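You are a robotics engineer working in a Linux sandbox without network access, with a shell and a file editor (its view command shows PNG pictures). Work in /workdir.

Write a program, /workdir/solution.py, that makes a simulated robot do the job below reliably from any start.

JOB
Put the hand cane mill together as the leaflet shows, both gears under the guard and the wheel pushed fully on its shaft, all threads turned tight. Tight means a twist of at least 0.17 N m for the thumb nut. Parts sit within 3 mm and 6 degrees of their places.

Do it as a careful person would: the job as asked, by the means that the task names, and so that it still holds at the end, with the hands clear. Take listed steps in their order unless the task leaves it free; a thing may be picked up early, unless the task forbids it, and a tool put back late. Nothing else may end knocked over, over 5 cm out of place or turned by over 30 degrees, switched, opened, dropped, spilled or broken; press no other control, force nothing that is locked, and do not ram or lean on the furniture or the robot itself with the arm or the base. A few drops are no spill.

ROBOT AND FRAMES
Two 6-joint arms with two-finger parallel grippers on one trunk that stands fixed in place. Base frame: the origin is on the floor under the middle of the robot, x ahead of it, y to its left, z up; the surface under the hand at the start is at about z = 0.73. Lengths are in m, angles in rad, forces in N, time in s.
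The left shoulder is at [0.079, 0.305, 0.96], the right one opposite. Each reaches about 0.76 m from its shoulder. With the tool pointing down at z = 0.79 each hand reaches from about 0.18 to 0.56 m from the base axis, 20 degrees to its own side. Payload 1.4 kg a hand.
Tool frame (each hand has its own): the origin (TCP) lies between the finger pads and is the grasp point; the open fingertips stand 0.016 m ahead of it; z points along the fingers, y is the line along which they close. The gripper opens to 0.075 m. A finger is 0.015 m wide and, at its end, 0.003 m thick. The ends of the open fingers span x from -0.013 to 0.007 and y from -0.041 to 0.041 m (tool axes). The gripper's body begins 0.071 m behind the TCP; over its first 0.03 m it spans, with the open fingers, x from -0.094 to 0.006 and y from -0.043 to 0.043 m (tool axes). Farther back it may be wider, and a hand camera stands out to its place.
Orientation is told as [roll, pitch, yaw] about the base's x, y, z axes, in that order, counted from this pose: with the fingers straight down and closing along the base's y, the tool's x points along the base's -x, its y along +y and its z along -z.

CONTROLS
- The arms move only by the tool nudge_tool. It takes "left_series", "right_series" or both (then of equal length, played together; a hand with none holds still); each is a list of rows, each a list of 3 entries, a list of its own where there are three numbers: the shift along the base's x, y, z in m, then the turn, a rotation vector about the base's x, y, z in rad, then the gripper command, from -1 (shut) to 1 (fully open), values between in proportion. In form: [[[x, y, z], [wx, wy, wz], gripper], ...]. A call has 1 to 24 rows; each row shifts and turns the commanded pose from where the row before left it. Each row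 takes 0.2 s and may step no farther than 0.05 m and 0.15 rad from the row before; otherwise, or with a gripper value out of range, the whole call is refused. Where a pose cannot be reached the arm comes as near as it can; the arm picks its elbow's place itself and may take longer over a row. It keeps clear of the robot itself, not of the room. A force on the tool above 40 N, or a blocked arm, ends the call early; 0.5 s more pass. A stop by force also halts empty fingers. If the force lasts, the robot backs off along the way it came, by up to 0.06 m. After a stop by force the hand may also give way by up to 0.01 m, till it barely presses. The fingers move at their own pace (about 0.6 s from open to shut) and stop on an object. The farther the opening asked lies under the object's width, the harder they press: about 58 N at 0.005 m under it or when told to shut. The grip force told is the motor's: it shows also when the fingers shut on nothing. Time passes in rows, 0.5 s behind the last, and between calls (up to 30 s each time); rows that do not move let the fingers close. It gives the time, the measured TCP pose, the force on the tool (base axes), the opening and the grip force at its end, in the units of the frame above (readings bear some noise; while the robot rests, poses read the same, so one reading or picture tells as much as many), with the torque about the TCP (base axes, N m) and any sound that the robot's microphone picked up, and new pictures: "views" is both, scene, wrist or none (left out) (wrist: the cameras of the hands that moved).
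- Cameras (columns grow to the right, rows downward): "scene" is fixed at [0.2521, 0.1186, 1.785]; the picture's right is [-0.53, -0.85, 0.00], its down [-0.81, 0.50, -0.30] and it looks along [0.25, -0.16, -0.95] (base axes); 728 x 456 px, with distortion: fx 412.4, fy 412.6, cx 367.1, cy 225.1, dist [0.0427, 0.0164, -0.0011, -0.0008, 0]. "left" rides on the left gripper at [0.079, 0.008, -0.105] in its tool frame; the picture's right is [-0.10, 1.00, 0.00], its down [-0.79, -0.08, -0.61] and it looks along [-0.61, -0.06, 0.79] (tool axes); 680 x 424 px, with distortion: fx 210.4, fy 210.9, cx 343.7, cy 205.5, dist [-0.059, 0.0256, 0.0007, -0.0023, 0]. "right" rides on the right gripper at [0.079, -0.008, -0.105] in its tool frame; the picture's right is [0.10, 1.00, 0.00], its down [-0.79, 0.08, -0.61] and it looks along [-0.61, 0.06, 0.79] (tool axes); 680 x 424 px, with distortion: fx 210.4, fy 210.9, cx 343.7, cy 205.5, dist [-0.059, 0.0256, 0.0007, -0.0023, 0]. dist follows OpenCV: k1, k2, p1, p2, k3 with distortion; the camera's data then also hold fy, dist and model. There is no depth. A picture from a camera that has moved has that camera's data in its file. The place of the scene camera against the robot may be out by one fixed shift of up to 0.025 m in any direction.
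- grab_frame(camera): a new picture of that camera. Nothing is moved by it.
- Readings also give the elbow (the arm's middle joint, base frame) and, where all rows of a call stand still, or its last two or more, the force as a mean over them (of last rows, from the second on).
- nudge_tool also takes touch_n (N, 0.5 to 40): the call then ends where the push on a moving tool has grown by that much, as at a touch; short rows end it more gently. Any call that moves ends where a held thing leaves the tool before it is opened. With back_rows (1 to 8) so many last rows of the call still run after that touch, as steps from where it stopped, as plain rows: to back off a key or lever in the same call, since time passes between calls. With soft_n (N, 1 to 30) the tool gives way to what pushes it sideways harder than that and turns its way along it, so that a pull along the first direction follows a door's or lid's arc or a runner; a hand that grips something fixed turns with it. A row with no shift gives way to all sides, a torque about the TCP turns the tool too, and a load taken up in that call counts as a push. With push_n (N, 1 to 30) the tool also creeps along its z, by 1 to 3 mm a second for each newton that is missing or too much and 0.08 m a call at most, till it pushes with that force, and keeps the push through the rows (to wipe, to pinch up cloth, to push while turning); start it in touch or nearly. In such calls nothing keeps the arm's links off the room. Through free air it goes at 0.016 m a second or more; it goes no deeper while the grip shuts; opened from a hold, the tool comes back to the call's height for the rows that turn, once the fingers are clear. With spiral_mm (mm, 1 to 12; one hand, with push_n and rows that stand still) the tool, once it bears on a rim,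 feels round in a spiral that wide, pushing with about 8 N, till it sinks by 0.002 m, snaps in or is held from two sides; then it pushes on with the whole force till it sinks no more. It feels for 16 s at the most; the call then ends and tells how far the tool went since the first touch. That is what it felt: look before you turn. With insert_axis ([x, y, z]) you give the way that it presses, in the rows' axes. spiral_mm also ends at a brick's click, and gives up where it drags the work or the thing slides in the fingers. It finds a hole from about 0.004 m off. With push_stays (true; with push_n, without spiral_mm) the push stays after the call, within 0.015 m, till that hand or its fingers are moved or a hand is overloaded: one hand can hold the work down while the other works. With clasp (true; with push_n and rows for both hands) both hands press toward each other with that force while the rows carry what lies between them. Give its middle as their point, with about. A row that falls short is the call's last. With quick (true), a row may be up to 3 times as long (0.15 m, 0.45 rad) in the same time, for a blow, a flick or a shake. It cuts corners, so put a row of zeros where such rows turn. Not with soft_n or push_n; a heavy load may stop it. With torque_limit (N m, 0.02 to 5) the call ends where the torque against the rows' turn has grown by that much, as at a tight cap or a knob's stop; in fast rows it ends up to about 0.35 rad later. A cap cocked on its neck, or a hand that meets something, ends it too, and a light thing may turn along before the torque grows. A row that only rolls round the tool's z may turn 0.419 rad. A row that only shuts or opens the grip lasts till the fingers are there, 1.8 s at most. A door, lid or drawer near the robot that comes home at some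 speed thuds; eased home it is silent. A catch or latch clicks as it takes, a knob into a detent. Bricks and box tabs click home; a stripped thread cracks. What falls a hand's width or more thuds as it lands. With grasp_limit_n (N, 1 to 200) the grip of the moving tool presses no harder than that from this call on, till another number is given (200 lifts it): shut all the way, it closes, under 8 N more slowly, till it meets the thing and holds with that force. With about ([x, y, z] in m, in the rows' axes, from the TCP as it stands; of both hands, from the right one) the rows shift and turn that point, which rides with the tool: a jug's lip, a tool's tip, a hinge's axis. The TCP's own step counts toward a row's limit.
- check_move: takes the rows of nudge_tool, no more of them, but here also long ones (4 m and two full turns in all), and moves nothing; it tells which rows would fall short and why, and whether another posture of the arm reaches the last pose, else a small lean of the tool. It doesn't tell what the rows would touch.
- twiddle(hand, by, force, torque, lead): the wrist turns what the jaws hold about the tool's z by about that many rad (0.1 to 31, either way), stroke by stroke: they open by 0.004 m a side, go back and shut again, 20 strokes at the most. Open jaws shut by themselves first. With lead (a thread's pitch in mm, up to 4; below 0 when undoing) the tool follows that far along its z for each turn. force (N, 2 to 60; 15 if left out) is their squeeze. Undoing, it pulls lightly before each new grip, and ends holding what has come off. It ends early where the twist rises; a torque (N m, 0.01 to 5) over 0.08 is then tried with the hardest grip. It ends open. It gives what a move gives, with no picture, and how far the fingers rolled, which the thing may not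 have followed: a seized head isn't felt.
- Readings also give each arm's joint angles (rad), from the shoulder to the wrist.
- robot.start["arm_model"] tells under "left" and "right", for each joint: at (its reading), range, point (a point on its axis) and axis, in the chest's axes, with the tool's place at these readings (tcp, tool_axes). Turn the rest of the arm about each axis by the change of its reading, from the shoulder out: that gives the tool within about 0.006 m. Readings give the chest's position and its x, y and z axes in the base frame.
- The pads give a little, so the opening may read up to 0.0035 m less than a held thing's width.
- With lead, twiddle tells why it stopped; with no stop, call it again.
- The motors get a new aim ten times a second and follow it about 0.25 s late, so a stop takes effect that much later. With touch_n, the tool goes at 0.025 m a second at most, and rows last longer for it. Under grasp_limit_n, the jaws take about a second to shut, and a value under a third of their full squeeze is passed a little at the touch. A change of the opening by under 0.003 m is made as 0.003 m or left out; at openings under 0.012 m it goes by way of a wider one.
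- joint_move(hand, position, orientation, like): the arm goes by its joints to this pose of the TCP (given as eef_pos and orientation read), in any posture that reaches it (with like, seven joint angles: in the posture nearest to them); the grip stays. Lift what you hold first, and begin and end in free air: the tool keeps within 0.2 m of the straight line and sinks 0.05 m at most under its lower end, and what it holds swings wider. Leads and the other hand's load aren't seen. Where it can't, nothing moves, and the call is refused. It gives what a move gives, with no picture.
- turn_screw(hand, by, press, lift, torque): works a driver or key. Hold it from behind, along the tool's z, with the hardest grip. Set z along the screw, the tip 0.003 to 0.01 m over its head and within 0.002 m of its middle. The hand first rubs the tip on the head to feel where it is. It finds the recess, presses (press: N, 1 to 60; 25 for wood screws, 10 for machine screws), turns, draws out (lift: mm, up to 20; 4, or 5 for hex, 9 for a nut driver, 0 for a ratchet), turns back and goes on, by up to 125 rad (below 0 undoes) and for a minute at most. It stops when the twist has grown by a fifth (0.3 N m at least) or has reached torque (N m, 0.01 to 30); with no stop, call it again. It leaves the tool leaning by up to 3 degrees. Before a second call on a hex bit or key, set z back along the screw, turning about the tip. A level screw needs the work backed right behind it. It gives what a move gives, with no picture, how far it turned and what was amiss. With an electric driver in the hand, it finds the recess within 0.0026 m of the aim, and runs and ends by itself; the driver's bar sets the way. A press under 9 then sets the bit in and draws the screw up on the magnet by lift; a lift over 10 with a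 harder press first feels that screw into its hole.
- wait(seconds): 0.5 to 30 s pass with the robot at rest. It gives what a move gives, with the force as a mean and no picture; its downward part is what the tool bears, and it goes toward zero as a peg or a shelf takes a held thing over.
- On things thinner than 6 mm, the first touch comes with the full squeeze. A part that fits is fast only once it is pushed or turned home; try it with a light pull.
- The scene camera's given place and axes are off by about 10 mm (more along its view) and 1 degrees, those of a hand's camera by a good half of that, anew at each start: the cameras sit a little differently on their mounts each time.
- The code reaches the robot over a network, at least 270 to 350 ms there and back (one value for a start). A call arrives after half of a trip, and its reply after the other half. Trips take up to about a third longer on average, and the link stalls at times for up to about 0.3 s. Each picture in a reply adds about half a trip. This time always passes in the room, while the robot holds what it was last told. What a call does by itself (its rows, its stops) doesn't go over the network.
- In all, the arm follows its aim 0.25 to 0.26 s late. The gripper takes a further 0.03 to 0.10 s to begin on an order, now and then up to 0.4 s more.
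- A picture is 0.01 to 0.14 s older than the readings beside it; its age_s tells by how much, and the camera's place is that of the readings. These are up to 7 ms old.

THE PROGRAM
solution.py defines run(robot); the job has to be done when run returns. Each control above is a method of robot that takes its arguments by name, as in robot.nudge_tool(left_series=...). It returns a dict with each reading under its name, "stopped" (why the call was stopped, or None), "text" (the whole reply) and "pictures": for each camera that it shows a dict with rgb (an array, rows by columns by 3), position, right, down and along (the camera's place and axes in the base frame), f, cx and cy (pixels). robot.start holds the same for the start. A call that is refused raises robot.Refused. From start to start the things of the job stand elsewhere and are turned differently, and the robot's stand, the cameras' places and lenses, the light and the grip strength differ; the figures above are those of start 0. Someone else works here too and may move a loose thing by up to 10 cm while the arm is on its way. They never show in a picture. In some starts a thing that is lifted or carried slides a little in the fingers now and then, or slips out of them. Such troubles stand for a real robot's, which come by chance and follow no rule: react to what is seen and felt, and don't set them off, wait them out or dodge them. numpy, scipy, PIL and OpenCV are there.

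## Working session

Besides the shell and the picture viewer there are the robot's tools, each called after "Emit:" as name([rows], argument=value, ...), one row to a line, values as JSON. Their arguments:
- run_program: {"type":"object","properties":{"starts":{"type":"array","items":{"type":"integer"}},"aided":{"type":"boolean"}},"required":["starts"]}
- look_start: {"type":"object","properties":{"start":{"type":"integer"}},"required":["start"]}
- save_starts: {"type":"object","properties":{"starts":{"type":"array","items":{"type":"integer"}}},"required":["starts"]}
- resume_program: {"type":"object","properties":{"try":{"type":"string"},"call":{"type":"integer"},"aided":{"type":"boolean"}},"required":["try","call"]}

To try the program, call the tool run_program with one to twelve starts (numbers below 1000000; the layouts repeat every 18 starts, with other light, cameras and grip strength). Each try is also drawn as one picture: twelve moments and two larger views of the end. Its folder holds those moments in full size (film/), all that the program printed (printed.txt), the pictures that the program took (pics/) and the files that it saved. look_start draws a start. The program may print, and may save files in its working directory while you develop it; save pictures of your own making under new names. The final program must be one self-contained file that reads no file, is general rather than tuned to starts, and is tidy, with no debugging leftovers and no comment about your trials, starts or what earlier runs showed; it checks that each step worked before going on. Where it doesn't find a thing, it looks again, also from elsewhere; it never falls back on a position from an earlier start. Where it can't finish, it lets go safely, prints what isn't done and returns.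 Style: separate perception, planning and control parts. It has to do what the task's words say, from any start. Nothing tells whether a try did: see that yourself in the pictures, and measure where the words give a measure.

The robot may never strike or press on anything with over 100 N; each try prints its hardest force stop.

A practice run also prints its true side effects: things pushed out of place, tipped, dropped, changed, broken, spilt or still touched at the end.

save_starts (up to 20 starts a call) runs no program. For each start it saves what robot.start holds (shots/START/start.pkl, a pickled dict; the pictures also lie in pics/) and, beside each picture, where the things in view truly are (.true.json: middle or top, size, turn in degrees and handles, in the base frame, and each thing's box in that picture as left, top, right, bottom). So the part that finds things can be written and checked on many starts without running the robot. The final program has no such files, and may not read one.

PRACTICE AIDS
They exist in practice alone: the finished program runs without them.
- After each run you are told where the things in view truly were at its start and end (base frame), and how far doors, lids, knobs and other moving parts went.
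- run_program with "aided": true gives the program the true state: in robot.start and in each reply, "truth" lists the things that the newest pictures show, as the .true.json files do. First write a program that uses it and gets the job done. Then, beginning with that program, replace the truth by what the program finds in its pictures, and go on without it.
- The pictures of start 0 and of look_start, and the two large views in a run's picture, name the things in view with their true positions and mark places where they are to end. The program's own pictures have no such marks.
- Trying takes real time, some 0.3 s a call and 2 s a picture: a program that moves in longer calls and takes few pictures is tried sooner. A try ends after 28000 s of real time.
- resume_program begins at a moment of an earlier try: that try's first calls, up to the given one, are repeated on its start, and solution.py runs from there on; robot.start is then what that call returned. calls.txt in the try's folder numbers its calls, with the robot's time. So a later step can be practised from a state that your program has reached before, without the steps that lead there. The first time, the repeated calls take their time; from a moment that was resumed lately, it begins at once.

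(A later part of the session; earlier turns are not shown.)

```bash
cd /workdir; cat src/h_arm.py; cat src/i_skills.py
```

```text
# ======================================================================================
# Control: moving the arms
# ======================================================================================
class Trouble(Exception):
    """A step did not go as planned."""


def grip_for(opening):
    return float(np.clip(2 * opening / FULL_OPENING - 1, -1, 1))


def play(aims, **options):
    """Plays joint aims, one a row, for one arm or both; raises Trouble if the robot stops short."""
    first = next(iter(aims))
    for i in range(0, len(aims[first]), 24):
        series = {}
        for arm, rows in aims.items():
            poses = arm.chain.tool(np.array([arm.aim] + list(rows[i:i + 24])))
            series[arm.side + '_series'] = [[(B[:3, 3] - A[:3, 3]).tolist(), rotvec(B[:3, :3] @ A[:3, :3].T).tolist(),
                                             arm.grip] for A, B in zip(poses, poses[1:])]
            arm.aim = rows[i:i + 24][-1]
        reply = first.call('nudge_tool', **series, **options)
        if reply['stopped'] or 'now the measured' in reply['text'] or 'out of reach' in reply['text']:
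            for arm in aims:
                if 'left the tool' in (reply['stopped'] or ''):
                    arm.dropped, arm.tool.load = True, 0.0
                else:
                    arm.blocked = bool(reply['stopped'])
                arm.restart()
            raise Trouble(f'a move ended early ({reply["stopped"] or "out of reach"})')


class Arm:
    """Drives one soft arm to true poses. Its aim leads them by what it gives under its load and by a learnt trim."""
    STIFFNESS = np.array([450, 450, 450, 14, 14, 14.0])
    MOST_TRIM = np.array([2, 2.5, 3.5, 4, 4, 4]) * DEG

    def __init__(self, robot, world, side):
        self.robot, self.world, self.side = robot, world, side
        self.tool = world.tools[side]
        self.chain = self.tool.chain
        self.reply, self.grip, self.held_width, self.leeway = robot.start, 1.0, 0.0, np.zeros(3)
        self.dropped = self.blocked = False
        self.restart()

    @property
    def load(self):
        return self.world.load_of(self.tool)

    @property
    def force(self):
        return np.array(self.reply[self.side + '_ft_force'])

    @property
    def pressing(self):
        """Whether the tool bears on something: its load's weight and friction do not account for the force on it."""
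        return norm(self.force + 9.81 * self.tool.load * Z) > 10

    @property
    def emptied(self):
        """Whether the load has slipped out of the fingers."""
        return bool(self.load) and (self.dropped or self.tool.opening < min(self.held_width / 2, MM if self.load.lost else 1))

    def restart(self):
        """Goes on from where the arm is, after the robot itself has moved or stopped it."""
        self.trim = np.zeros(6)
        self.aim = self.aim_for(self.tool.posture)

    def call(self, control, **arguments):
        try:
            self.reply = getattr(self.robot, control)(**arguments)
        except self.robot.Refused as refusal:
            self.restart()
            raise Trouble(f'the robot refused: {refusal}')
        self.world.follow(self.reply)
        return self.reply

    def aim_for(self, posture):
        self.goal = q = self.tool.reading_for(posture)
        sag = (self.chain.gravity(q, self.tool.load) - self.chain.gravity(q, 0)) / self.STIFFNESS if self.tool.load else 0
        return q - sag + self.trim

    def timing(self, path, pace):
        """When, in rows of at most pace metres, each posture of a path is reached."""
        poses = self.chain.tool(path)
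        turn = norm((poses[1:, :3, :3] - poses[:-1, :3, :3]).reshape(-1, 9)) / 2 ** 0.5
        length = np.maximum(norm(np.diff(poses[:, :3, 3], axis=0)) / pace, turn / min(0.13, 8 * pace))
        return np.r_[0, np.cumsum(length + 1e-9)]

    @staticmethod
    def rows(path, time):
        """The path, cut into rows that begin and end gently."""
        share = np.ones(int(time[-1]) + (3 if time[-1] > 1.5 else 1))
        share[[0, -1]] = 0.35
        return list(np.array([np.interp(np.cumsum(share) / share.sum() * time[-1], time, q) for q in path.T]).T)

    def move(self, stretches, pace, **options):
        """Moves through stretches of true postures, slowing down between them."""
        aims = [self.aim]
        for stretch in stretches:
            path = aims[-1:] + [self.aim_for(q) for q in stretch]
            path = np.vstack(path[:1] + [posture_line(a, b, 0.02)[1:] for a, b in zip(path, path[1:])])
            aims += self.rows(path, self.timing(path, pace))
        play({self: aims[1:] + aims[-1:]}, **options)

    def postures(self, poses):
        postures = self.chain.solve(np.array(poses))
        least = np.minimum(self.chain.room(self.tool.posture) - 2 * DEG, 1 * DEG)
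        if (self.chain.room(postures) < least).any() or abs(np.diff(postures, axis=0)).max(initial=0) > 0.7:
            raise Trouble(f'the {self.side} arm cannot reach there')
        return postures

    def glide(self, poses, pace=0.012, **options):
        """Moves the tool along straight lines through the poses."""
        path = []
        for A, B in zip([self.tool.pose] + list(poses), poses):
            step = step_between(A, B)
            count = int(max(norm(step[:3]) / 0.015, norm(step[3:]) / 0.08)) + 1
            path += [blend(A, B, k / count) for k in range(1, count + 1)]
        self.move([self.postures(path)], pace, **options)

    def travel(self, T):
        """Goes to a tool pose by a way that is clear of everything known."""
        goal, body = self.chain.solve(T), self.load
        load = apply(body.local, body.kind.shape.skin(8)) if body else np.zeros((0, 3))
        path = self.chain.room(goal).min() > 0 and find_path(
            self.chain, free_space(self.world, self.tool), self.tool.posture, goal, self.tool.opening, load)
        if not path:
            raise Trouble(f'the {self.side} arm finds no free way')
        self.trim = np.zeros(6)
        self.move([[q] for q in path[1:]], 0.03)
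        if norm(self.lag()) > 12 * MM and norm(self.force) < 7:
            self.restart()
            self.move([[goal]], 0.03)
        self.check_lag((4.5 if self.pressing else 22) * MM)

    def park(self):
        if norm(self.tool.posture - self.tool.home) > 0.15:
            self.travel(self.chain.tool(self.tool.home))

    def lag(self):
        """The shift by which the tool has fallen short of its last goal."""
        goal, now = self.chain.tool(np.array([self.goal, self.tool.q]))
        return goal[:3, 3] - now[:3, 3]

    def check_lag(self, most=22 * MM):
        """After a move through free air the arm has to be near its goal."""
        twist = norm(step_between(*self.chain.tool(np.array([self.goal, self.tool.q])))[3:])
        if norm(self.lag()) > most or twist > 6 * DEG:
            self.blocked = True
            raise Trouble(f'the {self.side} arm has not got where it was sent')

    def learn(self, gain):
        """Trims the aim by a share of what the last move, made through free air, has fallen short."""
        self.check_lag()
        self.trim = np.clip(self.trim + gain * (self.goal - self.tool.q), -self.MOST_TRIM, self.MOST_TRIM)
        self.goal = self.goal + gain * (self.tool.q - self.goal)

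    def miss(self, T, point=(0, 0, 0)):
        """How far a point of the tool is from where it would be at T, with a little added for the turn."""
        return norm(apply(T, point) - apply(self.tool.pose, point)) + 0.03 * norm(step_between(T, self.tool.pose)[3:])

    def settle(self, T, back, tolerance, point=(0, 0, 0), tries=4):
        """Comes to a pose in free air. Each try ends with the same short approach, so friction acts alike in each."""
        self.leeway = np.zeros(3)
        for _ in range(tries):
            if self.miss(T, point) < tolerance:
                break
            self.move([[q] for q in self.postures([shifted(T, d * MM * back) for d in (5, 3, 1, 0)])], 0.008)
            if self.pressing:
                return self.check_lag(4.5 * MM)
            self.learn(0.9 if self.miss(T, point) > 2 * MM else 0.6)

    def advance(self, start, direction, distance, step, firmness):
        """Goes along a line from start, in steps, till it is held back by firmness; gives how far it got.

        It gives way to a push from the side, as the soft arm would else wedge what it holds against a wall.
        """
        for gone in np.linspace(0, distance, int(np.ceil(distance / step)) + 1)[1:]:
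            for _ in range(4):
                self.glide([shifted(start, gone * direction + self.leeway)], pace=0.005)
                push = self.force - self.force @ direction * direction
                self.leeway = self.leeway + 1.5 * MM * ramp(norm(push), 2.5, 10) * unit(push)
                held_back = self.lag() @ direction > firmness or norm(self.force) > 24
                if not held_back or norm(push) < 4.5:
                    break
            if held_back:
                break
        return (self.tool.pose - start)[:3, 3] @ direction

    def back_out(self, direction, distance):
        """Draws the tool back gently. Tells whether it has come free."""
        self.relax()
        return self.advance(self.tool.pose, direction, max(distance, MM), 6 * MM, 9 * MM) > distance - 9 * MM

    def relax(self):
        """Stops pressing on whatever the tool touches."""
        self.leeway = np.zeros(3)
        self.move([[self.tool.posture]], 0.01)

    def open(self, width, squeeze=200):
        """Moves the fingers to an opening; at 0 they close on whatever is between them, with squeeze newtons at most."""
        self.grip = grip_for(width)
        play({self: [self.aim]}, grasp_limit_n=squeeze)


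def glide_together(arms, grasps, way, pace=0.01):
    """Moves a thing that both hands hold, at the grasps, through a way of close poses."""
    paths = [np.array([arm.aim] + [arm.aim_for(q) for q in arm.postures(way @ grasp)]) for arm, grasp in zip(arms, grasps)]
    time = np.r_[0, np.cumsum(np.max([np.diff(arm.timing(path, pace)) for arm, path in zip(arms, paths)], axis=0))]
    play({arm: arm.rows(path, time) for arm, path in zip(arms, paths)})


# ======================================================================================
# Control: looking
# ======================================================================================
class Looker:
    """Moves the hands' cameras about to learn where things are."""

    def __init__(self, robot):
        self.robot, self.world = robot, World(robot.start)
        self.arms = [Arm(robot, self.world, side) for side in SIDES]
        self.shot, self.album = None, []

    def use(self, arm):
        """Gets the other arm out of the way, unless it holds something. If need be, this one makes room first."""
        for other in self.arms:
            if other is not arm and not other.load:
                try:
                    other.park()
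                except Trouble:
                    for each in sorted(self.arms, key=lambda each: each is other):
                        if not each.load:
                            each.park()

    def look(self, name, shifts=None, data=None):
        """Takes in a picture, and marks as lost the loose things that it should show but does not."""
        data = data or self.robot.grab_frame(camera=name)['pictures'][name]
        world, picture = self.world, Picture(data)
        if name == 'scene':
            world.find_layout(name, picture)
        fits = world.look(name, picture, shifts)
        self.shot = Shot(name, picture, world.cameras[name].pose)
        self.album = self.album[-5:] + [(name, data, self.shot.camera)]
        if sum(map(credible, fits.values())) >= 2:
            for body, found in fits.items():
                if body.parent is not world.frame and not body.held and body not in world.trays:
                    body.lost = found.count >= (120 if body is world.frame else 30) and found.score < 0.25
        return fits

    def inspect(self, point, standoff, used=(), shifts=None, arms=None):
        """Looks at a point with a free hand's camera, from a direction unlike those used; gives the fits and the direction."""
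        free = [arm for arm in self.arms if not arm.load]
        space = free_space(self.world, free[0].tool if len(free) == 1 else None)
        for arm, T in itertools.islice(viewpoints(arms or free, space, point, standoff, used), 4):
            try:
                self.use(arm)
                if arm.grip < 0.9 and free_space(self.world).hand_gap(arm.tool.pose[None], FULL_OPENING)[0] > 5 * MM:
                    arm.open(FULL_OPENING)
                arm.travel(T)
            except Trouble:
                continue
            if arm.grip < 0.9:
                arm.open(FULL_OPENING)
            return self.look(arm.side, shifts), unit(point - apply(T, EYE))
        raise Trouble('no camera gets a view of the place')

    def survey(self):
        """Finds the frame, the trays and the parts, and with that how the arms and the cameras are off."""
        world = self.world
        for name in ('scene',) + SIDES:
            self.look(name, data=self.robot.start['pictures'][name])
        if any(body.lost for body in [world.frame] + world.trays):
            self.use(None)
            self.look('scene')
        if any(body.lost for body in world.trays):
            raise Trouble('the trays are not in sight')
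        for arm, tray in zip(self.arms[::-1], world.trays[::-1]):
            between = (tray.pose[:3, 3] + world.frame.pose[:3, 3]) / 2
            for point, standoff in ((tray.pose[:3, 3], 0.26), (tray.pose[:3, 3], 0.17), (between, 0.24)):
                self.inspect(point, standoff, arms=[arm])
        self._turn_frame_right()

    def _turn_frame_right(self):
        """The frame's two sides look much alike; keeps the way round that the last pictures bear out better."""
        world, frame = self.world, self.world.frame
        poses, scores = (frame.pose, frame.pose @ pose(R=HALF_TURNS['z'])), np.zeros(2)
        for name, data, camera in self.album:
            view = world.view(name, Picture(data))._replace(camera=camera)
            fits = [fit([view], [(FRAME.shape, SAME)], T, scatter(2, 0.5), [frame]) for T in poses]
            scores += [found.score * found.count ** 0.5 for found in fits]
        if scores[1] > scores[0]:
            frame.reset(None, poses[1], scatter((2, 2, 0.3), (0.05, 0.05, 0.7)))

    def locate_frame(self):
        frame, used = self.world.frame, []
        self.use(None)
        self.look('scene')
        for standoff in (0.26, 0.2, 0.2):
            if frame.lost:
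                raise Trouble('the frame is not to be found')
            used.append(self.inspect(middle_of(frame), standoff, used)[1])
        self.album = self.album[-4:]
        self._turn_frame_right()

    def _hunches(self, body):
        """Yields places where a lost part may be: by the last pictures, by the fixed camera, and then anywhere."""
< truncated lines 310-401 >
...ettle(body.pose @ leg.grasp, unit(out), 0.9 * MM, PAD, tries=3)
            arm.open(0)
            if arm.tool.opening < 0.8 * MM or abs(arm.tool.opening - leg.width + 0.7 * MM) > 3.2 * MM and not leg.slanted:
                arm.open(opening)
                raise Trouble(f'the fingers did not close well on the {body.kind.name}')
        except Trouble:
            arm.glide([outside])
            raise

    def withdraw(self, arm, back=Z):
        """Opens the fingers and draws the hand out into the free air."""
        T = arm.tool.pose
        openings = [min(ajar(arm.tool.opening) + more * MM, FULL_OPENING) for more in (7, 0)]
        opening, out = way_out(arm.chain, free_space(self.world, arm.tool), T, openings, back)
        arm.open(opening)
        if arm.miss(T) > 2 * MM:
            arm.learn(1.0)
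            arm.glide([T])
        arm.glide([shifted(T, out)])

    def carry_frame(self, legs):
        """Carries the frame, which is too heavy for one hand, along the legs' way."""
        frame, holding = self.world.frame, []
        self.use(None)
        try:
            for leg in legs:
                self.close_on(frame, leg)
                holding.append(leg.arm)
            grasps = [inv(frame.pose) @ arm.tool.pose for arm in self.arms]
            try:
                self._lift_along(grasps, legs[0].goal.way @ inv(legs[0].goal.way[0]) @ frame.pose)
            finally:
                self._lower(grasps)
        finally:
            for arm in holding:
                arm.tool.load, arm.trim, arm.grip = 0.0, np.zeros(6), grip_for(ajar(arm.tool.opening))
            if holding:
                play({arm: [arm.aim] for arm in holding})
            for arm in holding[::-1]:
                self.withdraw(arm)
                self.look(arm.side, {frame: nudges(frame)})

    def _lift_along(self, grasps, way):
        for arm in self.arms:
            arm.tool.load = FRAME.mass / 2
        for stretch in [way[:1]] * 3 + np.array_split(way[1:], 3):
            glide_together(self.arms, grasps, shifted(stretch, 0.012 * Z))
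            for arm in self.arms:
                arm.learn(0.5)

    def _lower(self, grasps):
        def standing():
            T = blend(*[arm.tool.pose @ inv(grasp) for arm, grasp in zip(self.arms, grasps)], 0.5)
            return flat_pose(*T[:2, 3], TABLE, heading(T))

        self.world.frame.reset(None, standing(), scatter((4, 4, 0.3), (0.05, 0.05, 2)))
        way = self.world.frame.pose[None]
        glide_together(self.arms, grasps, way, 0.004)
        for arm in self.arms:
            arm.tool.load, arm.trim = 0.0, np.zeros(6)
        glide_together(self.arms, grasps, way, 0.004)

    def pick(self, body, leg, lift):
        """Takes hold of a part and brings it out along lift, a way that ends where it lies."""
        arm, shifts, support = leg.arm, (lift[::-1] - lift[-1])[1:, :3, 3], body.parent
        self.use(arm)
        self.close_on(body, leg)
        self.world.grasp(body, arm.tool, leg.grasp)
        body.lost, arm.dropped, arm.held_width = leg.slanted, False, arm.tool.opening
        T = arm.tool.pose
        arm.glide([shifted(T, shifts[0])], pace=0.005)
        if norm(arm.lag()) > 11 * MM:
            self.let_go(arm, support)
            raise Trouble(f'the {body.kind.name} is stuck')
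        arm.learn(0.7)
        arm.glide(shifted(T, shifts[1:]))
        self.watch(arm)

    def let_go(self, arm, parent=None, back=Z):
        self.world.release(arm.load, parent)
        arm.relax()
        self.withdraw(arm, back)

    def get_free(self):
        """Lifts each hand that has run into something, and looks at what is there. A load that is caught is let go."""
        for arm in self.arms:
            if arm.blocked:
                arm.blocked = False
                if not arm.back_out(Z, 0.035) and arm.load:
                    arm.load.lost = True
                    self.let_go(arm)
                self.look(arm.side, {self.world.frame: nudges(self.world.frame)})

    def set_down(self, arm, way):
        """Stands the held thing on the table. If it is not known how it sits in the hand, feels for the table from higher up."""
        body = arm.load
        height = (body.kind.shape.radius if body.lost else 0) + 6 * MM
        arm.travel(shifted(way[0], (height - 6 * MM) * Z) @ inv(body.local))
        self.watch(arm)
        corners = apply(way[-1] @ inv(body.local), hand_points(arm.tool.opening, False))
        if corners[:, 2].min() < TABLE and not body.lost:
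            raise Trouble(f'the {body.kind.name} has slid in the fingers')
        start = shifted(way[-1], height * Z) @ inv(body.local)
        try:
            arm.glide([start])
            arm.settle(start, Z, 1.2 * MM)
            arm.advance(start, -Z, 2 * height + 2 * MM, 3.5 * MM, 2.2 * MM)
        finally:
            body.lost |= arm.blocked
        self.let_go(arm)
        body.loosen(scatter(1.5, 2))
        if not credible(self.look(arm.side, {body: [scatter(3, 4)] + nudges(body)}).get(body, NO_FIT)):
            body.lost = True

    def insert(self, arm, seat, goal):
        """Puts the held part into its seat, or as near to it as the fingers fit, and lets go."""
        body, frame, lead = arm.load, self.world.frame, np.array(seat.lead) * MM

        def tool_at(offset):
            return frame.pose @ shifted(goal.rest, offset) @ inv(body.local)

        arm.travel(tool_at(lead[0]))
        self.watch(arm)
        if frame.lost:
            raise Trouble('the frame is not where it was')
        arm.settle(tool_at(lead[0]), Z, 1.2 * MM)
        trail, back = [arm.tool.pose], frame.pose[:3, :3] @ unit(lead[-1]) if seat.depth else Z
        try:
            for corner, onward in zip(lead, lead[1:]):
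                self._thread(arm, tool_at, corner, onward)
                trail.append(arm.tool.pose)
            if seat.depth:
                self._enter(arm, seat, goal, tool_at)
            else:
                arm.settle(tool_at(lead[-1]), Z, 1.0 * MM, tries=2)
                arm.glide([tool_at(goal.release)], pace=0.008)
            self.look(arm.side, {body: slips(body)})
        except Trouble:
            if arm.back_out(back, (trail[-1] - arm.tool.pose)[:3, 3] @ back):
                arm.glide(trail[::-1])
                raise
        self.let_go(arm, frame, back)
        drop = (goal.rest - body.local)[2, 3] * goal.release.any()
        body.reset(frame, shifted(body.local, drop * Z), scatter(0.6, 1))
        frame.loosen(scatter((0.3, 0.3, 0), (0, 0, 0.1)))

    def _thread(self, arm, tool_at, corner, onward):
        """Brings the held part from one corner of its way in to the next, trying beside the line if it catches."""
        ahead, length = self.world.frame.pose[:3, :3] @ unit(onward - corner), norm(onward - corner)
        for aside in np.array([0, 1.5, -1.5])[:, None] * MM * unit(np.cross(onward - corner, Z)):
            arm.settle(tool_at(corner + aside), -ahead, 0.8 * MM, tries=3)
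            self.watch(arm)
            if arm.advance(tool_at(corner + aside), ahead, length, 10 * MM, 6 * MM) > length - 7 * MM:
                return
            arm.glide([tool_at(corner)], pace=0.008)
        raise Trouble(f'the {arm.load.kind.name} catches on its way in')

    def _enter(self, arm, seat, goal, tool_at):
        """Gets the held part into the mouth of its seat and down it, trying beside the aim where it stands on the rim.

        After some misses, a jam or a slip, the other hand's camera helps from the side.
        """
        body, frame, out = arm.load, self.world.frame, unit(np.array(seat.lead[-1], float))
        back, across = frame.pose[:3, :3] @ out, aligning(Z, out)[:, :2]
        heights = body.kind.shape.vertices @ (out @ goal.rest[:3, :3])
        nose = body.kind.shape.vertices[heights < heights.min() + 0.1 * MM].mean(0)
        grid = np.array(list(itertools.product(np.arange(-3.4, 3.5, 0.2), repeat=2))) * MM
        hover, used, jams = (seat.depth + 2.5) * MM * out, [], 0
        for attempt in range(15):
            body.unsure |= attempt in (2, 7)
            if body.unsure or attempt == 0:
                chance = np.exp(-0.5 * (norm(grid) / ((0.8 + attempt / 15) * MM)) ** 2)
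            aside = across @ grid[chance.argmax()]
            for _ in range(4 if attempt % 3 == 0 or body.unsure else 2):
                arm.settle(tool_at(hover + aside), back, 0.5 * MM, apply(body.local, nose))
                self.watch(arm)
                if body.unsure:
                    self._glance(body, (nose + body.kind.shape.middle) / 2, used)
                if arm.miss(tool_at(hover + aside), apply(body.local, nose)) < 0.7 * MM:
                    break
            start = tool_at(hover + aside)
            if arm.advance(start, -back, 9 * MM, 4.5 * MM, 3.5 * MM) < 6 * MM:
                tried = (apply(inv(frame.pose) @ body.pose, nose) - apply(goal.rest, nose)) @ across
                chance *= 1 - 0.9 * np.exp(-0.5 * (norm(grid - tried) / (0.55 * MM)) ** 2)
            elif self._slide_home(arm, shifted(start, -9 * MM * back), back, (seat.depth - seat.proud - 6.5) * MM, goal.release):
                return
            else:
                body.unsure, jams = True, jams + 1
                if not arm.back_out(back, (start - arm.tool.pose)[:3, 3] @ back):
                    return
            arm.glide([shifted(start, 2 * MM * back)], pace=0.005)
            if jams > 2:
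                break
        raise Trouble(f'the {body.kind.name} does not go into its seat')

    def _glance(self, body, point, used):
        """Adds a look with the free hand's camera, from a new side, to the holding hand's last look at its part."""
        own, point = self.shot, apply(body.pose, point)
        try:
            used.append(self.inspect(point, 0.09, used[-2:] + [unit(point - own.camera[:3, 3])])[1])
            self.world.triangulate(body, [own, self.shot])
        except Trouble as trouble:
            print(f'No look from the side: {trouble}.')
        body.unsure = False
        self.use(None)

    @staticmethod
    def _slide_home(arm, start, back, depth, release):
        """Goes down a seat to where the part is let go, or else till it touches. Tells whether it got there."""
        distance, gone = depth - norm(release), 0.0
        if distance > 4 * MM:
            gone = arm.advance(start, -back, distance - 2 * MM, 7 * MM, 4 * MM)
        if gone > distance - 9 * MM:
            rest = max(distance - gone, 0) + (0.1 if release.any() else 7) * MM
            gone += arm.advance(shifted(start, -gone * back), -back, rest, 3.5 * MM, 2.5 * MM)
        return gone > distance - 4 * MM

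    def push(self, body, distance, point, direction, across, opening):
        """Pushes a part in the frame along with the fingertips, watching it go. All is told in the frame's axes."""
        world, frame, R = self.world, self.world.frame, self.world.frame.pose[:3, :3]
        target, run_up = shifted(body.local, distance * direction), distance + 6 * MM
        arm, T = pushing_pose(self.arms, free_space(world, skip=[body]), body.kind.shape, frame.pose @ target,
                              apply(frame.pose, point + distance * direction), R @ direction, R @ across, opening, run_up)
        if arm is None:
            raise Trouble(f'no hand can push the {body.kind.name}')
        self.use(arm)
        arm.open(opening)
        start = shifted(inv(frame.pose) @ T, -run_up * direction)
        out = way_out(arm.chain, free_space(world, arm.tool), frame.pose @ start, [opening])[1]
        arm.travel(shifted(frame.pose @ start, out))
        for share in (0.4, 0.0):
            self.look(arm.side)
            arm.glide([shifted(frame.pose @ start, share * out)])
        arm.settle(frame.pose @ start, unit(out), 0.7 * MM)
        if arm.pressing:
            arm.blocked = True
            raise Trouble(f'the hand meets something beside the {body.kind.name}')
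        start, gone = arm.tool.pose, 5 * MM
        for _ in range(14):
            left = (apply(target, body.kind.shape.middle) - apply(body.local, body.kind.shape.middle)) @ direction
            if left < 0.5 * MM or arm.lag() @ R @ direction > 6 * MM:
                break
            step = min(0.6 * left + 0.4 * MM, 10 * MM)
            gone += step
            arm.glide([shifted(start, gone * R @ direction)], pace=0.005)
            body.reset(frame, shifted(body.local, step * direction), scatter(1.5, 1.5))
            self.look(arm.side, {body: [scatter(4, 4)]})
        arm.trim = np.zeros(6)
        T = shifted(arm.tool.pose, -5 * MM * R @ direction)
        arm.glide([T, shifted(T, way_out(arm.chain, free_space(world, arm.tool), T, [opening])[1])])

    def tighten(self, body, seat):
        """Screws a nut that stands on its stud down, stroke by stroke. Tells whether the thread has taken it.

        In a stroke the fingers hold it so lightly that they slip before the thread is harmed.
        """
        frame = self.world.frame
        arm, R = twisting_pose(self.arms, apply(frame.pose @ body.local, KNOB))

        def height():
            return (body.local - seat.pose)[2, 3]

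        def rolled(angles):
            sunk = (1.75 - np.array(angles))[:, None] / (2 * np.pi) * THREAD_PITCH * Z
            return pose(apply(frame.pose @ seat.pose, KNOB + height() * Z) + PAD - sunk, turns(Z, np.array(angles)) @ R)

        self.use(arm)
        arm.open(0.04)
        arm.travel(hovering(arm.chain, rolled([1.75])[0]))
        stroke, tight = np.linspace(1.75, -1.25, 7), False
        for _ in range(22):
            if not credible(self.look(arm.side, {body: [scatter((0.1, 0.1, 2), 0.1)]}).get(body, NO_FIT)):
                body.lost = True
                break
            arm.glide(rolled(stroke[:1]))
            arm.settle(rolled(stroke[:1])[0], Z, 1.2 * MM, tries=2)
            try:
                arm.open(0, squeeze=14)
                arm.glide(rolled(stroke), pace=0.02)
                tight = height() < 2.4 * MM and self._try_twist(arm, rolled(stroke[-1] - 0.1 * np.arange(1, 7)))
            finally:
                arm.open(0.04)
            if tight:
                break
            arm.glide(rolled(stroke[::-1]), pace=0.02)
            body.reset(frame, shifted(seat.pose, max(height() - THREAD_PITCH / 2, 0) * Z), scatter((0.1, 0.1, 0.8), 0.1))
        arm.glide([hovering(arm.chain, arm.tool.pose)])
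        if not tight and (body.lost or height() < 3.5 * MM):
            raise Trouble('the thumb nut has not turned tight')
        return tight

    @staticmethod
    def _try_twist(arm, steps):
        """Turns on in small steps with the full grip. Tells whether the twist has twice been felt to reach the torque."""
        arm.open(0)
        felt = 0
        for T in steps:
            arm.glide([T], pace=0.01)
            felt += arm.reply[arm.side + '_torque'][2] > NUT_TORQUE
            if felt == 2:
                return True
        return False
```

```bash
cd /workdir; sed -n 45,150p src/i_skills.py
```

```text
            try:
                self.use(arm)
                if arm.grip < 0.9 and free_space(self.world).hand_gap(arm.tool.pose[None], FULL_OPENING)[0] > 5 * MM:
                    arm.open(FULL_OPENING)
                arm.travel(T)
            except Trouble:
                continue
            if arm.grip < 0.9:
                arm.open(FULL_OPENING)
            return self.look(arm.side, shifts), unit(point - apply(T, EYE))
        raise Trouble('no camera gets a view of the place')

    def survey(self):
        """Finds the frame, the trays and the parts, and with that how the arms and the cameras are off."""
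        world = self.world
        for name in ('scene',) + SIDES:
            self.look(name, data=self.robot.start['pictures'][name])
        if any(body.lost for body in [world.frame] + world.trays):
            self.use(None)
            self.look('scene')
        if any(body.lost for body in world.trays):
            raise Trouble('the trays are not in sight')
        for arm, tray in zip(self.arms[::-1], world.trays[::-1]):
            between = (tray.pose[:3, 3] + world.frame.pose[:3, 3]) / 2
            for point, standoff in ((tray.pose[:3, 3], 0.26), (tray.pose[:3, 3], 0.17), (between, 0.24)):
                self.inspect(point, standoff, arms=[arm])
        self._turn_frame_right()

    def _turn_frame_right(self):
        """The frame's two sides look much alike; keeps the way round that the last pictures bear out better."""
        world, frame = self.world, self.world.frame
        poses, scores = (frame.pose, frame.pose @ pose(R=HALF_TURNS['z'])), np.zeros(2)
        for name, data, camera in self.album:
            view = world.view(name, Picture(data))._replace(camera=camera)
            fits = [fit([view], [(FRAME.shape, SAME)], T, scatter(2, 0.5), [frame]) for T in poses]
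            scores += [found.score * found.count ** 0.5 for found in fits]
        if scores[1] > scores[0]:
            frame.reset(None, poses[1], scatter((2, 2, 0.3), (0.05, 0.05, 0.7)))

    def locate_frame(self):
        frame, used = self.world.frame, []
        self.use(None)
        self.look('scene')
        for standoff in (0.26, 0.2, 0.2):
            if frame.lost:
                raise Trouble('the frame is not to be found')
            used.append(self.inspect(middle_of(frame), standoff, used)[1])
        self.album = self.album[-4:]
        self._turn_frame_right()

    def _hunches(self, body):
        """Yields places where a lost part may be: by the last pictures, by the fixed camera, and then anywhere."""
        world, last = self.world, np.r_[middle_of(body)[:2], TABLE + 0.02]
        if self.shot.name in SIDES:
            fits = world.search(body, self.shot, last, 0.33)
            yield from (apply(found.pose, body.kind.shape.middle) for found in fits[:2] if credible(found))
        yield last
        self.use(None)
        self.look('scene')
        shot = self.shot
        for radius in (0.16, 0.8):
            yield from (apply(found.pose, body.kind.shape.middle) for found in world.search(body, shot, last, radius)[:3])
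        yield from sorted(ground((0.27, 0.75), (-0.52, 0.6), 0.15) + 0.02 * Z, key=lambda point: norm(point - last))

    def locate(self, body):
        """Finds a lost part, and confirms it from close by."""
        world, kind, seen = self.world, body.kind, []
        for point in self._hunches(body):
            if any(norm(point - other) < 0.04 for other in seen):
                continue
            seen.append(point)
            try:
                ray = self.inspect(point, min(0.06 + 1.6 * kind.shape.radius, 0.19))[1]
                for found in filter(credible, world.search(body, self.shot, point, 0.12)[:1]):
                    world.adopt(body, found)
                    self.inspect(middle_of(body), 0.06 + 0.6 * kind.shape.radius, [ray])
                    body.lost = True
                    if world.identify(self.shot, middle_of(body), body) is body:
                        return
            except Trouble:
                body.lost = True
        raise Trouble(f'the {kind.name} is not to be found')

    def read_shaft(self):
        """Finds how the long roller's hexagon end is turned."""
        world, shaft, used, contrast = self.world, self.world.shaft, [], 0
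        for _ in range(3):
            used.append(self.inspect(apply(shaft.pose, 85 * MM * X), 0.07, used)[1])
            contrast = contrast + crease_contrast(world.view(self.shot.name, self.shot.picture), shaft)
            if len(used) > 1 and contrast.max() > 4 * np.median(contrast):
                break
        spin = pose(R=turns(X, wrap(contrast.argmax() * 2 * DEG, 60 * DEG)))
        shaft.reset(world.frame, shaft.local @ spin, scatter(0.3, (1, 0.1, 0.1)))

    def spot(self, arm, body):
        """Looks at a body that the hand is about to take, and makes sure that it still is where it was."""
        before = body.pose
        found = self.look(arm.side, {body: nudges(body)}).get(body, NO_FIT)
        if found.count >= 30 and not credible(found):
            body.lost = True
        if body.lost or apart(body.kind, before[None], body.pose)[0] > 8 * MM:
            raise Trouble(f'the {body.kind.name} is not where it was')

    def watch(self, arm):
        """Looks at the thing in the hand, which may have slid or slipped out."""
        body = arm.load
```

```bash
cd /workdir; awk '$1>=938 && $1<=990' runs/027_start17/log.txt | cut -c1-200; awk '$1>=1150 && $1<=1200' runs/027_start17/log.txt | cut -c1-200
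```

```text
938     NUT before try ([0.401, 0.076, 0.889], 66.0, 0) h 0.7733654365395248
939      > l 1 p [401.1  74.6 901.9] lag [1.3 1.2 0.5] [ 0.8 -0.  -0.6] F [-2.6  1.5  0.6] w 23.3 tz 0.02
940      > l 3 p [401.   74.7 902. ] lag [1.3 1.  0.3] [ 0.8 -0.2 -0.9] F [ 2.  -3.2  1.7] w 23.3 tz 0.04
941      > l 3 p [401.3  75.1 902.2] lag [1.1 0.7 0.2] [ 0.9 -0.1 -0.8] F [ 3.7 -3.8  3.4] w 23.3 tz 0.04
942      > l 3 p [401.1  74.5 902.3] lag [ 1.2  1.2 -0. ] [ 0.8 -0.2 -1.2] F [ 1.3 -2.5  2. ] w 23.3 tz 0.03
943      > l 3 p [400.9  74.8 902.2] lag [1.5 0.9 0. ] [ 0.7 -0.3 -0.8] F [ 2.6 -3.1  2.2] w 23.3 tz 0.06
944      > l 3 p [401.3  75.6 902.1] lag [1.1 0.2 0.3] [ 0.8 -0.2 -0.4] F [ 3.2 -3.4  1.4] w 23.3 tz 0.04
945      > l 3 p [401.3  75.4 902. ] lag [1.  0.4 0.2] [ 0.6 -0.3 -1.1] F [ 0.4 -1.8  2.7] w 23.3 tz 0.07
946     NUT after try False ([0.401, 0.076, 0.889], 31.0, 0)
947      > l 1 p [400.8  75.5 901.1] lag [1.5 0.3 1.1] [ 0.6 -0.3 -1. ] F [ 1.5 -1.2  0.4] w 40.3 tz 0.03
949      > l 31 p [401.9  75.6 902.1] lag [0.3 0.1 0.7] [ 0.2  0.1 -0. ] F [-0.1  0.  -1.1] w 40.3 tz -0.03
950     look left fra0:70/225 lon15:59/72 lef1:55/151 top16:65/254 sho7:74/28 jui8:77/83 gea9:63/71 dou12:23/27 hal13:19/33 fee10:61/94 rig2:51/66 *thu14:73/55
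951      > l 2 p [401.9  75.6 902.3] lag [0.4 0.1 0. ] [ 0.1  0.2 -0.1] F [-0.3  0.1 -0.1] w 40.3 tz 0.01
952      > l 1 p [401.5  75.6 902.7] lag [ 0.8  0.1 -0.4] [ 0.   0.1 -0.3] F [ 2.  -0.2  2.3] w 24.1 tz -0.01
954      > l 27 p [401.1  74.8 902.5] lag [ 1.3  1.  -0.7] [ 0.6 -0.1 -1.3] F [ 2.2 -2.9  3.8] w 24.1 tz 0.07
955     NUT before try ([0.401, 0.076, 0.888], -140.0, 0) h 0.2688526835145644
956      > l 1 p [401.5  75.3 902.5] lag [ 0.9  0.5 -0.6] [ 0.8 -0.  -1. ] F [-4.7 -0.6 -0.5] w 23.3 tz -0.01
957      > l 3 p [401.4  75.3 902.2] lag [ 1.   0.5 -0.4] [ 0.8 -0.1 -1.3] F [ 1.2 -2.7  3.4] w 23.3 tz 0.10
958      > l 3 p [401.1  75.1 902.5] lag [ 1.3  0.7 -0.5] [ 1.   0.1 -1.3] F [ 3.6 -4.   4.9] w 23.3 tz 0.14
959      > l 3 p [401.3  75.6 902.4] lag [ 1.2  0.2 -0.6] [ 0.8 -0.2 -2. ] F [ 1.7 -2.3  3.2] w 23.3 tz 0.08
960      > l 3 p [400.9  75.2 902.5] lag [ 1.5  0.6 -0.7] [ 0.9 -0.  -1.9] F [ 3.7 -3.4  3.9] w 23.3 tz 0.18
961      > l 3 p [401.2  75.5 902.3] lag [ 1.2  0.4 -0.6] [ 0.8 -0.2 -2.4] F [ 1.3 -1.6  4.3] w 23.3 tz 0.23
962      > l 3 p [401.4  75.6 902.4] lag [ 1.1  0.3 -0.8] [ 0.7 -0.2 -2.9] F [-0.6 -2.2  4.2] w 23.3 tz 0.28
963     NUT after try False ([0.401, 0.076, 0.888], -173.0, 0)
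964      > l 1 p [401.   75.8 901.6] lag [ 1.4 -0.   0.1] [ 0.7 -0.2 -1.2] F [ 0.9 -0.8  0.8] w 40.3 tz 0.03
966      > l 31 p [402.2  75.2 901.4] lag [0.1 0.5 0.9] [ 0.  -0.  -0.2] F [ 3.1 -0.8 -0.4] w 40.3 tz -0.06
967     look left fra0:68/219 lon15:62/71 lef1:56/146 top16:64/260 sho7:78/30 jui8:75/83 gea9:60/72 dou12:20/29 hal13:16/34 fee10:59/92 rig2:57/64 *thu14:77/57
968      > l 2 p [402.1  75.5 901.1] lag [0.2 0.3 0.6] [-0.   0.  -0.1] F [ 3.  -1.2 -0.1] w 40.3 tz -0.03
969      > l 1 p [401.6  75.  901.5] lag [0.7 0.7 0.2] [ 0.1 -0.  -0.3] F [ 0.4 -0.5  0.3] w 24.4 tz 0.01
970     !! nudge_tool stopped in row 20 (left hand): the held thing left the tool; the commanded pose is now the measured one [] 
970      > l 27 p [411.   59.3 903.6] lag [ 0.2 -0.   0. ] [-0.  -0.1 -0. ] F [-0.5 -0.5  0.9] w 0.0 tz 0.00
971      > l 1 p [411.2  59.1 903.7] lag [ 0.   0.2 -0.1] [-0.   0.1 -0. ] F [-0.9  0.5  0.2] w 40.0 tz -0.02
971     TROUBLE tighten a move ended early (stopped in row 20 (left hand): the held thing left the tool; the commanded pose is now the measured one)
971    TROUBLE finish a move ended early (stopped in row 20 (left hand): the held thing left the tool; the commanded pose is now the measured one)
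971   recover 
971   get_free
971   finish thumb_nut14 thumb nut
971    examine thumb_nut14 thumb nut
972     look left fra0:67/128 rig2:71/71 top16:66/259 sho7:85/20 jui8:77/75 fee10:63/127 lef1:66/293 *thu14:76/60
972    OFF [ 0.   0.  -0.2] 0.0
972    tighten thumb_nut14 thumb nut
973      > l 1 p [411.9  59.6 903.6] lag [ 0.   0.1 -0.1] [-0.   0.1 -0. ] F [-0.6 -1.3 -0.4] w 40.0 tz 0.02
975      > l 31 p [400.3  78.8 927.5] lag [ 2.  -2.9  0.2] [ 0.8 -0.3  0.3] F [-1.6 -0.8 -0.9] w 40.0 tz -0.02
976     look left fra0:68/208 lef1:55/145 lon15:63/70 top16:72/217 jui8:76/78 gea9:53/41 fee10:57/81 rig2:60/189 han17:69/132 *thu14:81/45
977      > l 5 p [401.4  77.4 901.5] lag [ 0.9 -1.6  0.3] [ 0.8 -0.  -0.1] F [-1.7  0.8  0.3] w 40.0 tz -0.06
978      > l 5 p [400.9  78.3 901.4] lag [ 1.5 -2.4  0.3] [ 0.8 -0.2 -0.1] F [-0.2  0.4  0.2] w 40.0 tz -0.03
979      > l 5 p [401.6  75.9 902.9] lag [ 0.7 -0.2 -1.1] [ 0.3 -0.1  0.2] F [-0.2  0.   0.3] w 40.0 tz -0.01
980      > l 1 p [401.6  75.9 901.9] lag [ 0.3 -0.1  0.5] [-0.2 -0.1  0.1] F [ 3.5 -0.5  1.1] w 24.1 tz 0.01
982      > l 27 p [401.1  74.4 900.2] lag [1.1 1.1 1. ] [-0.9  0.3 -0.8] F [ 2.4 -2.7  1.5] w 24.1 tz 0.08
983     NUT before try ([0.401, 0.076, 0.888], 180.0, 0) h -0.23902499097230856
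984      > l 1 p [400.5  73.6 900.2] lag [1.7 1.8 1. ] [-1.   0.2 -0.7] F [-2.5  1.4  0.7] w 23.3 tz 0.04
985      > l 3 p [400.3  73.6 900.2] lag [1.9 1.9 0.9] [-1.   0.5 -2.8] F [ 1.2 -2.1  1. ] w 23.3 tz 0.35
986      > l 3 p [400.2  73.7 900.1] lag [2.  1.9 1. ] [-0.7  0.6 -3.1] F [ 1.6 -2.2  1.8] w 22.9 tz 0.38
987     NUT after try True ([0.401, 0.076, 0.888], 175.0, 0)
988      > l 1 p [402.2  74.4 901. ] lag [-0.   1.1  0.2] [-1.   0.6 -0.5] F [-2.   1.4 -0.3] w 40.0 tz 0.06
989      > l 5 p [402.4  74.2 925.7] lag [-0.1 -0.1  1.3] [-1.1  0.3 -0.2] F [ 1.6 -2.1  0.7] w 40.0 tz -0.05
989     = True
989    = True
989  install thumb nut
989   get_free
989   fetch thumb_nut6 thumb nut 
989    route L 0.4
989    pick thumb_nut6 left w25 g[-0. -0. 24.] z[   0    0 -100] seat 
989     close_on thumb_nut6 left w25 g[-0. -0. 24.] z[   0    0 -100] seat
990       > l 1 p [402.1  74.3 925.5] lag [ 0.1 -0.2  1.5] [-1.2  0.3 -0.1] F [ 1.3 -1.1 -0.3] w 46.2 tz 0.02
1151      > l 27 p [288.4 105.9 903.1] lag [ 1.6  1.1 -0.3] [-0.7  0.6 -0.7] F [ 1.7 -1.7 -0.3] w 24.4 tz 0.05
1152     NUT before try ([0.289, 0.108, 0.888], -105.0, 0) h 1.0467157600802524
1153      > l 1 p [288.5 105.8 903.1] lag [ 1.5  1.2 -0.3] [-0.7  0.6 -0.5] F [ 1.1 -0.8  0. ] w 23.7 tz 0.01
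1154      > l 3 p [288.5 105.9 902.9] lag [1.5 1.1 0. ] [-0.8  0.6 -0.4] F [ 1.8 -2.   2.2] w 23.7 tz 0.05
1155      > l 3 p [288.6 106.1 903. ] lag [ 1.4  0.9 -0.1] [-0.8  0.8 -0.6] F [ 0.4 -1.   0.6] w 23.7 tz 0.03
1156      > l 3 p [288.5 106.7 902.8] lag [1.4 0.3 0.2] [-0.5  0.8 -0. ] F [-0.9  1.5 -0.1] w 23.7 tz 0.06
1157      > l 3 p [288.5 106.5 902.8] lag [1.4 0.5 0.2] [-0.6  1.1 -0.6] F [ 1.6 -1.3  0.2] w 23.7 tz 0.03
1158      > l 3 p [288.9 107.  903.1] lag [1.  0.1 0. ] [-0.5  1.2 -0.5] F [ 1.2 -1.8  0.2] w 23.7 tz 0.06
1159      > l 3 p [288.9 107.  902.9] lag [1.  0.1 0.1] [-0.5  1.1 -0.9] F [ 0.9 -2.6  0.7] w 23.7 tz 0.11
1160     NUT after try False ([0.289, 0.108, 0.888], -139.0, 0)
1161      > l 1 p [289.7 107.  903.4] lag [ 0.2  0.1 -0.3] [-0.4  1.2 -0.3] F [ 1.9 -1.3  0.2] w 39.6 tz 0.04
1163      > l 31 p [290.3 107.6 902.8] lag [-0.1 -0.3  0.6] [0.  0.  0.3] F [ 1.  -1.6  0.3] w 39.6 tz -0.04
1164     look left fra0:64/231 lon15:68/83 lef1:57/172 top16:74/218 sho7:60/55 jui8:77/102 gea9:68/119 fee10:58/80 thu14:81/55 *thu6:68/56
1165      > l 2 p [290.  107.4 902.8] lag [ 0.2 -0.   0. ] [ 0.1 -0.   0.3] F [ 0.  -1.2 -0.6] w 39.6 tz -0.04
1166      > l 1 p [289.9 107.8 902.5] lag [ 0.3 -0.4  0.3] [ 0.  -0.2 -0.2] F [ 1.3 -0.9  1.1] w 24.1 tz -0.03
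1167     !! nudge_tool stopped in row 24 (left hand): the held thing left the tool; the commanded pose is now the measured one [] 
1167      > l 27 p [288.9  87.7 900.4] lag [ 0.2 -0.1  0. ] [-0.  -0.1 -0. ] F [0.6 0.1 0.2] w 0.0 tz 0.03
1168      > l 1 p [289.7  89.  900.5] lag [-0.5 -1.4 -0.1] [-0.3 -0.1 -0.2] F [ 1.2 -0.7  0. ] w 40.0 tz 0.05
1168     TROUBLE tighten a move ended early (stopped in row 24 (left hand): the held thing left the tool; the commanded pose is now the measured one)
1168    TROUBLE finish a move ended early (stopped in row 24 (left hand): the held thing left the tool; the commanded pose is now the measured one)
1168   recover 
1168   get_free
1168   finish thumb_nut6 thumb nut
1168    examine thumb_nut6 thumb nut
1169     look left fra0:70/197 lon15:56/73 top16:66/228 rig2:72/297 sho7:71/44 jui8:75/72 hal5:43/41 han17:71/164 thu14:74/72 *thu6:82/65
1169    OFF [-0.   0.   0.5] 0.0
1169    tighten thumb_nut6 thumb nut
1170      > l 1 p [290.2  89.2 900.1] lag [-0.4 -1.5  0. ] [-0.3 -0.1 -0.2] F [ 0.1 -0.5  0.4] w 40.0 tz -0.03
1172      > l 37 p [289.5 111.9 930.1] lag [ 0.8 -4.2 -1.4] [ 0.6 -0.3  0.2] F [-0.2 -0.9  1.3] w 40.0 tz 0.01
1173     look left fra0:70/245 lon15:70/86 lef1:57/188 top16:72/207 sho7:61/49 jui8:76/78 gea9:66/95 fee10:65/71 rig2:55/196 thu14:78/47 han17:69/155 *thu6:79/43
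1174      > l 6 p [290.2 110.6 903.3] lag [ 0.1 -2.8 -0.7] [ 1.1 -0.5 -0. ] F [-1.6  1.1 -1. ] w 40.0 tz 0.00
1175      > l 5 p [289.2 110.4 903.8] lag [ 1.1 -2.7 -1.2] [ 1.  -0.7 -0. ] F [-0.8  0.1  1. ] w 40.0 tz -0.01
1176      > l 5 p [290.8 107.1 903.1] lag [-0.6  0.2 -0.3] [ 0.1 -0.   0.1] F [0.3 0.3 0.7] w 40.0 tz -0.01
1177      > l 1 p [290.4 108.2 901.7] lag [ 0.1 -0.9  1.3] [ 0.  -0.  -0.1] F [-0.5  0.1  0.4] w 23.7 tz 0.03
1178     !! nudge_tool stopped in row 24 (left hand): the held thing left the tool; the commanded pose is now the measured one [] 
1178      > l 27 p [288.5  87.3 899.7] lag [ 0.2 -0.1  0. ] [-0.  -0.1 -0. ] F [ 0.3 -1.1 -0.1] w 0.0 tz 0.00
1179      > l 1 p [289.1  89.1 899.6] lag [-0.3 -1.9  0. ] [-0.3 -0.1 -0.2] F [ 0.9 -2.  -0.3] w 40.0 tz 0.05
1179     TROUBLE tighten a move ended early (stopped in row 24 (left hand): the held thing left the tool; the commanded pose is now the measured one)
1179    TROUBLE finish a move ended early (stopped in row 24 (left hand): the held thing left the tool; the commanded pose is now the measured one)
1179   recover 
1179   get_free
1179   finish thumb_nut6 thumb nut
1179    examine thumb_nut6 thumb nut
1180     look left fra0:70/198 lon15:58/70 top16:64/229 rig2:71/305 sho7:67/45 jui8:73/69 hal5:49/42 han17:73/169 thu14:73/70 *thu6:81/65
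1180    OFF [-0.   0.   0.4] 0.0
1180    tighten thumb_nut6 thumb nut
1181      > l 1 p [289.7  89.3 899.4] lag [-0.3 -2.   0. ] [-0.3 -0.1 -0.2] F [ 0.5 -1.3  1.5] w 40.0 tz 0.06
1183      > l 33 p [288.8 111.7 928.9] lag [ 1.4 -3.8 -0.5] [ 0.8 -0.6  0.3] F [ 1.5 -1.   0.4] w 40.0 tz -0.05
1184     look left fra0:68/249 lon15:67/88 lef1:55/189 top16:71/205 sho7:56/48 jui8:74/78 gea9:67/99 fee10:67/72 rig2:55/198 thu14:80/45 han17:75/150 *thu6:80/44
1185      > l 5 p [289.7 111.5 903.5] lag [ 0.5 -3.7 -0.9] [ 1.  -0.5  0.3] F [-1.7  0.9 -0.7] w 40.0 tz -0.03
1186      > l 5 p [289.2 111.5 903.9] lag [ 1.  -3.7 -1.4] [ 1.  -0.5  0.3] F [-0.7 -0.3  0.1] w 40.0 tz -0.02
1187      > l 5 p [290.4 107.2 903.4] lag [-0.3  0.2 -0.6] [ 0.3 -0.1 -0.3] F [0.9 0.6 1.2] w 40.0 tz -0.03
1188      > l 1 p [289.6 107.4 901.8] lag [ 0.7 -0.2  1.1] [-0.3 -0.4  0.1] F [-0.5  0.4  0. ] w 23.7 tz 0.01
1190      > l 27 p [288.4 105.2 901.5] lag [1.4 1.6 0.7] [-1.4  1.  -1. ] F [ 1.  -1.6  1.4] w 24.1 tz 0.10
1191     NUT before try ([0.289, 0.108, 0.888], -160.0, 0) h 0.3826595934620647
1192      > l 1 p [288.1 105.1 901.6] lag [1.7 1.7 0.6] [-1.3  1.  -0.8] F [ 3.6 -3.4  0.6] w 23.7 tz 0.18
1193      > l 3 p [287.8 105.2 901.5] lag [2.  1.6 0.5] [-1.6  1.2 -1.7] F [-0.3  1.7 -0.2] w 23.7 tz 0.25
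1194      > l 3 p [287.5 105.  901.8] lag [2.3 1.9 0.3] [-1.4  1.3 -2.1] F [ 4.1 -3.3 -0.5] w 23.7 tz 0.38
1195      > l 3 p [287.7 104.9 901.6] lag [2.1 2.  0.5] [-1.2  1.2 -2.1] F [ 0.1 -2.9  0.2] w 23.3 tz 0.28
1196     NUT after try True ([0.289, 0.108, 0.888], -169.0, 0)
1197      > l 1 p [288.7 105.4 901.9] lag [1.  1.4 0.4] [-1.4  1.5 -0.5] F [ 1.  -1.5  0.2] w 40.3 tz 0.02
1198      > l 15 p [286.7 104.  900. ] lag [1.1 0.3 1.4] [-1.8  0.1  0.5] F [ 0.2  0.  -0.2] w 40.3 tz -0.02
1199      > l 9 p [289.2 107.1 903. ] lag [ 0.9 -0.1 -1.1] [-1.6 -0.1  0.2] F [-0.1  0.1  0.6] w 40.3 tz 0.03
1200      > l 5 p [290.2 107.1 901.1] lag [0.  0.1 1. ] [-0.9  0.1 -0.3] F [ 0.8 -1.8 -0.3] w 40.3 tz 0.01
```

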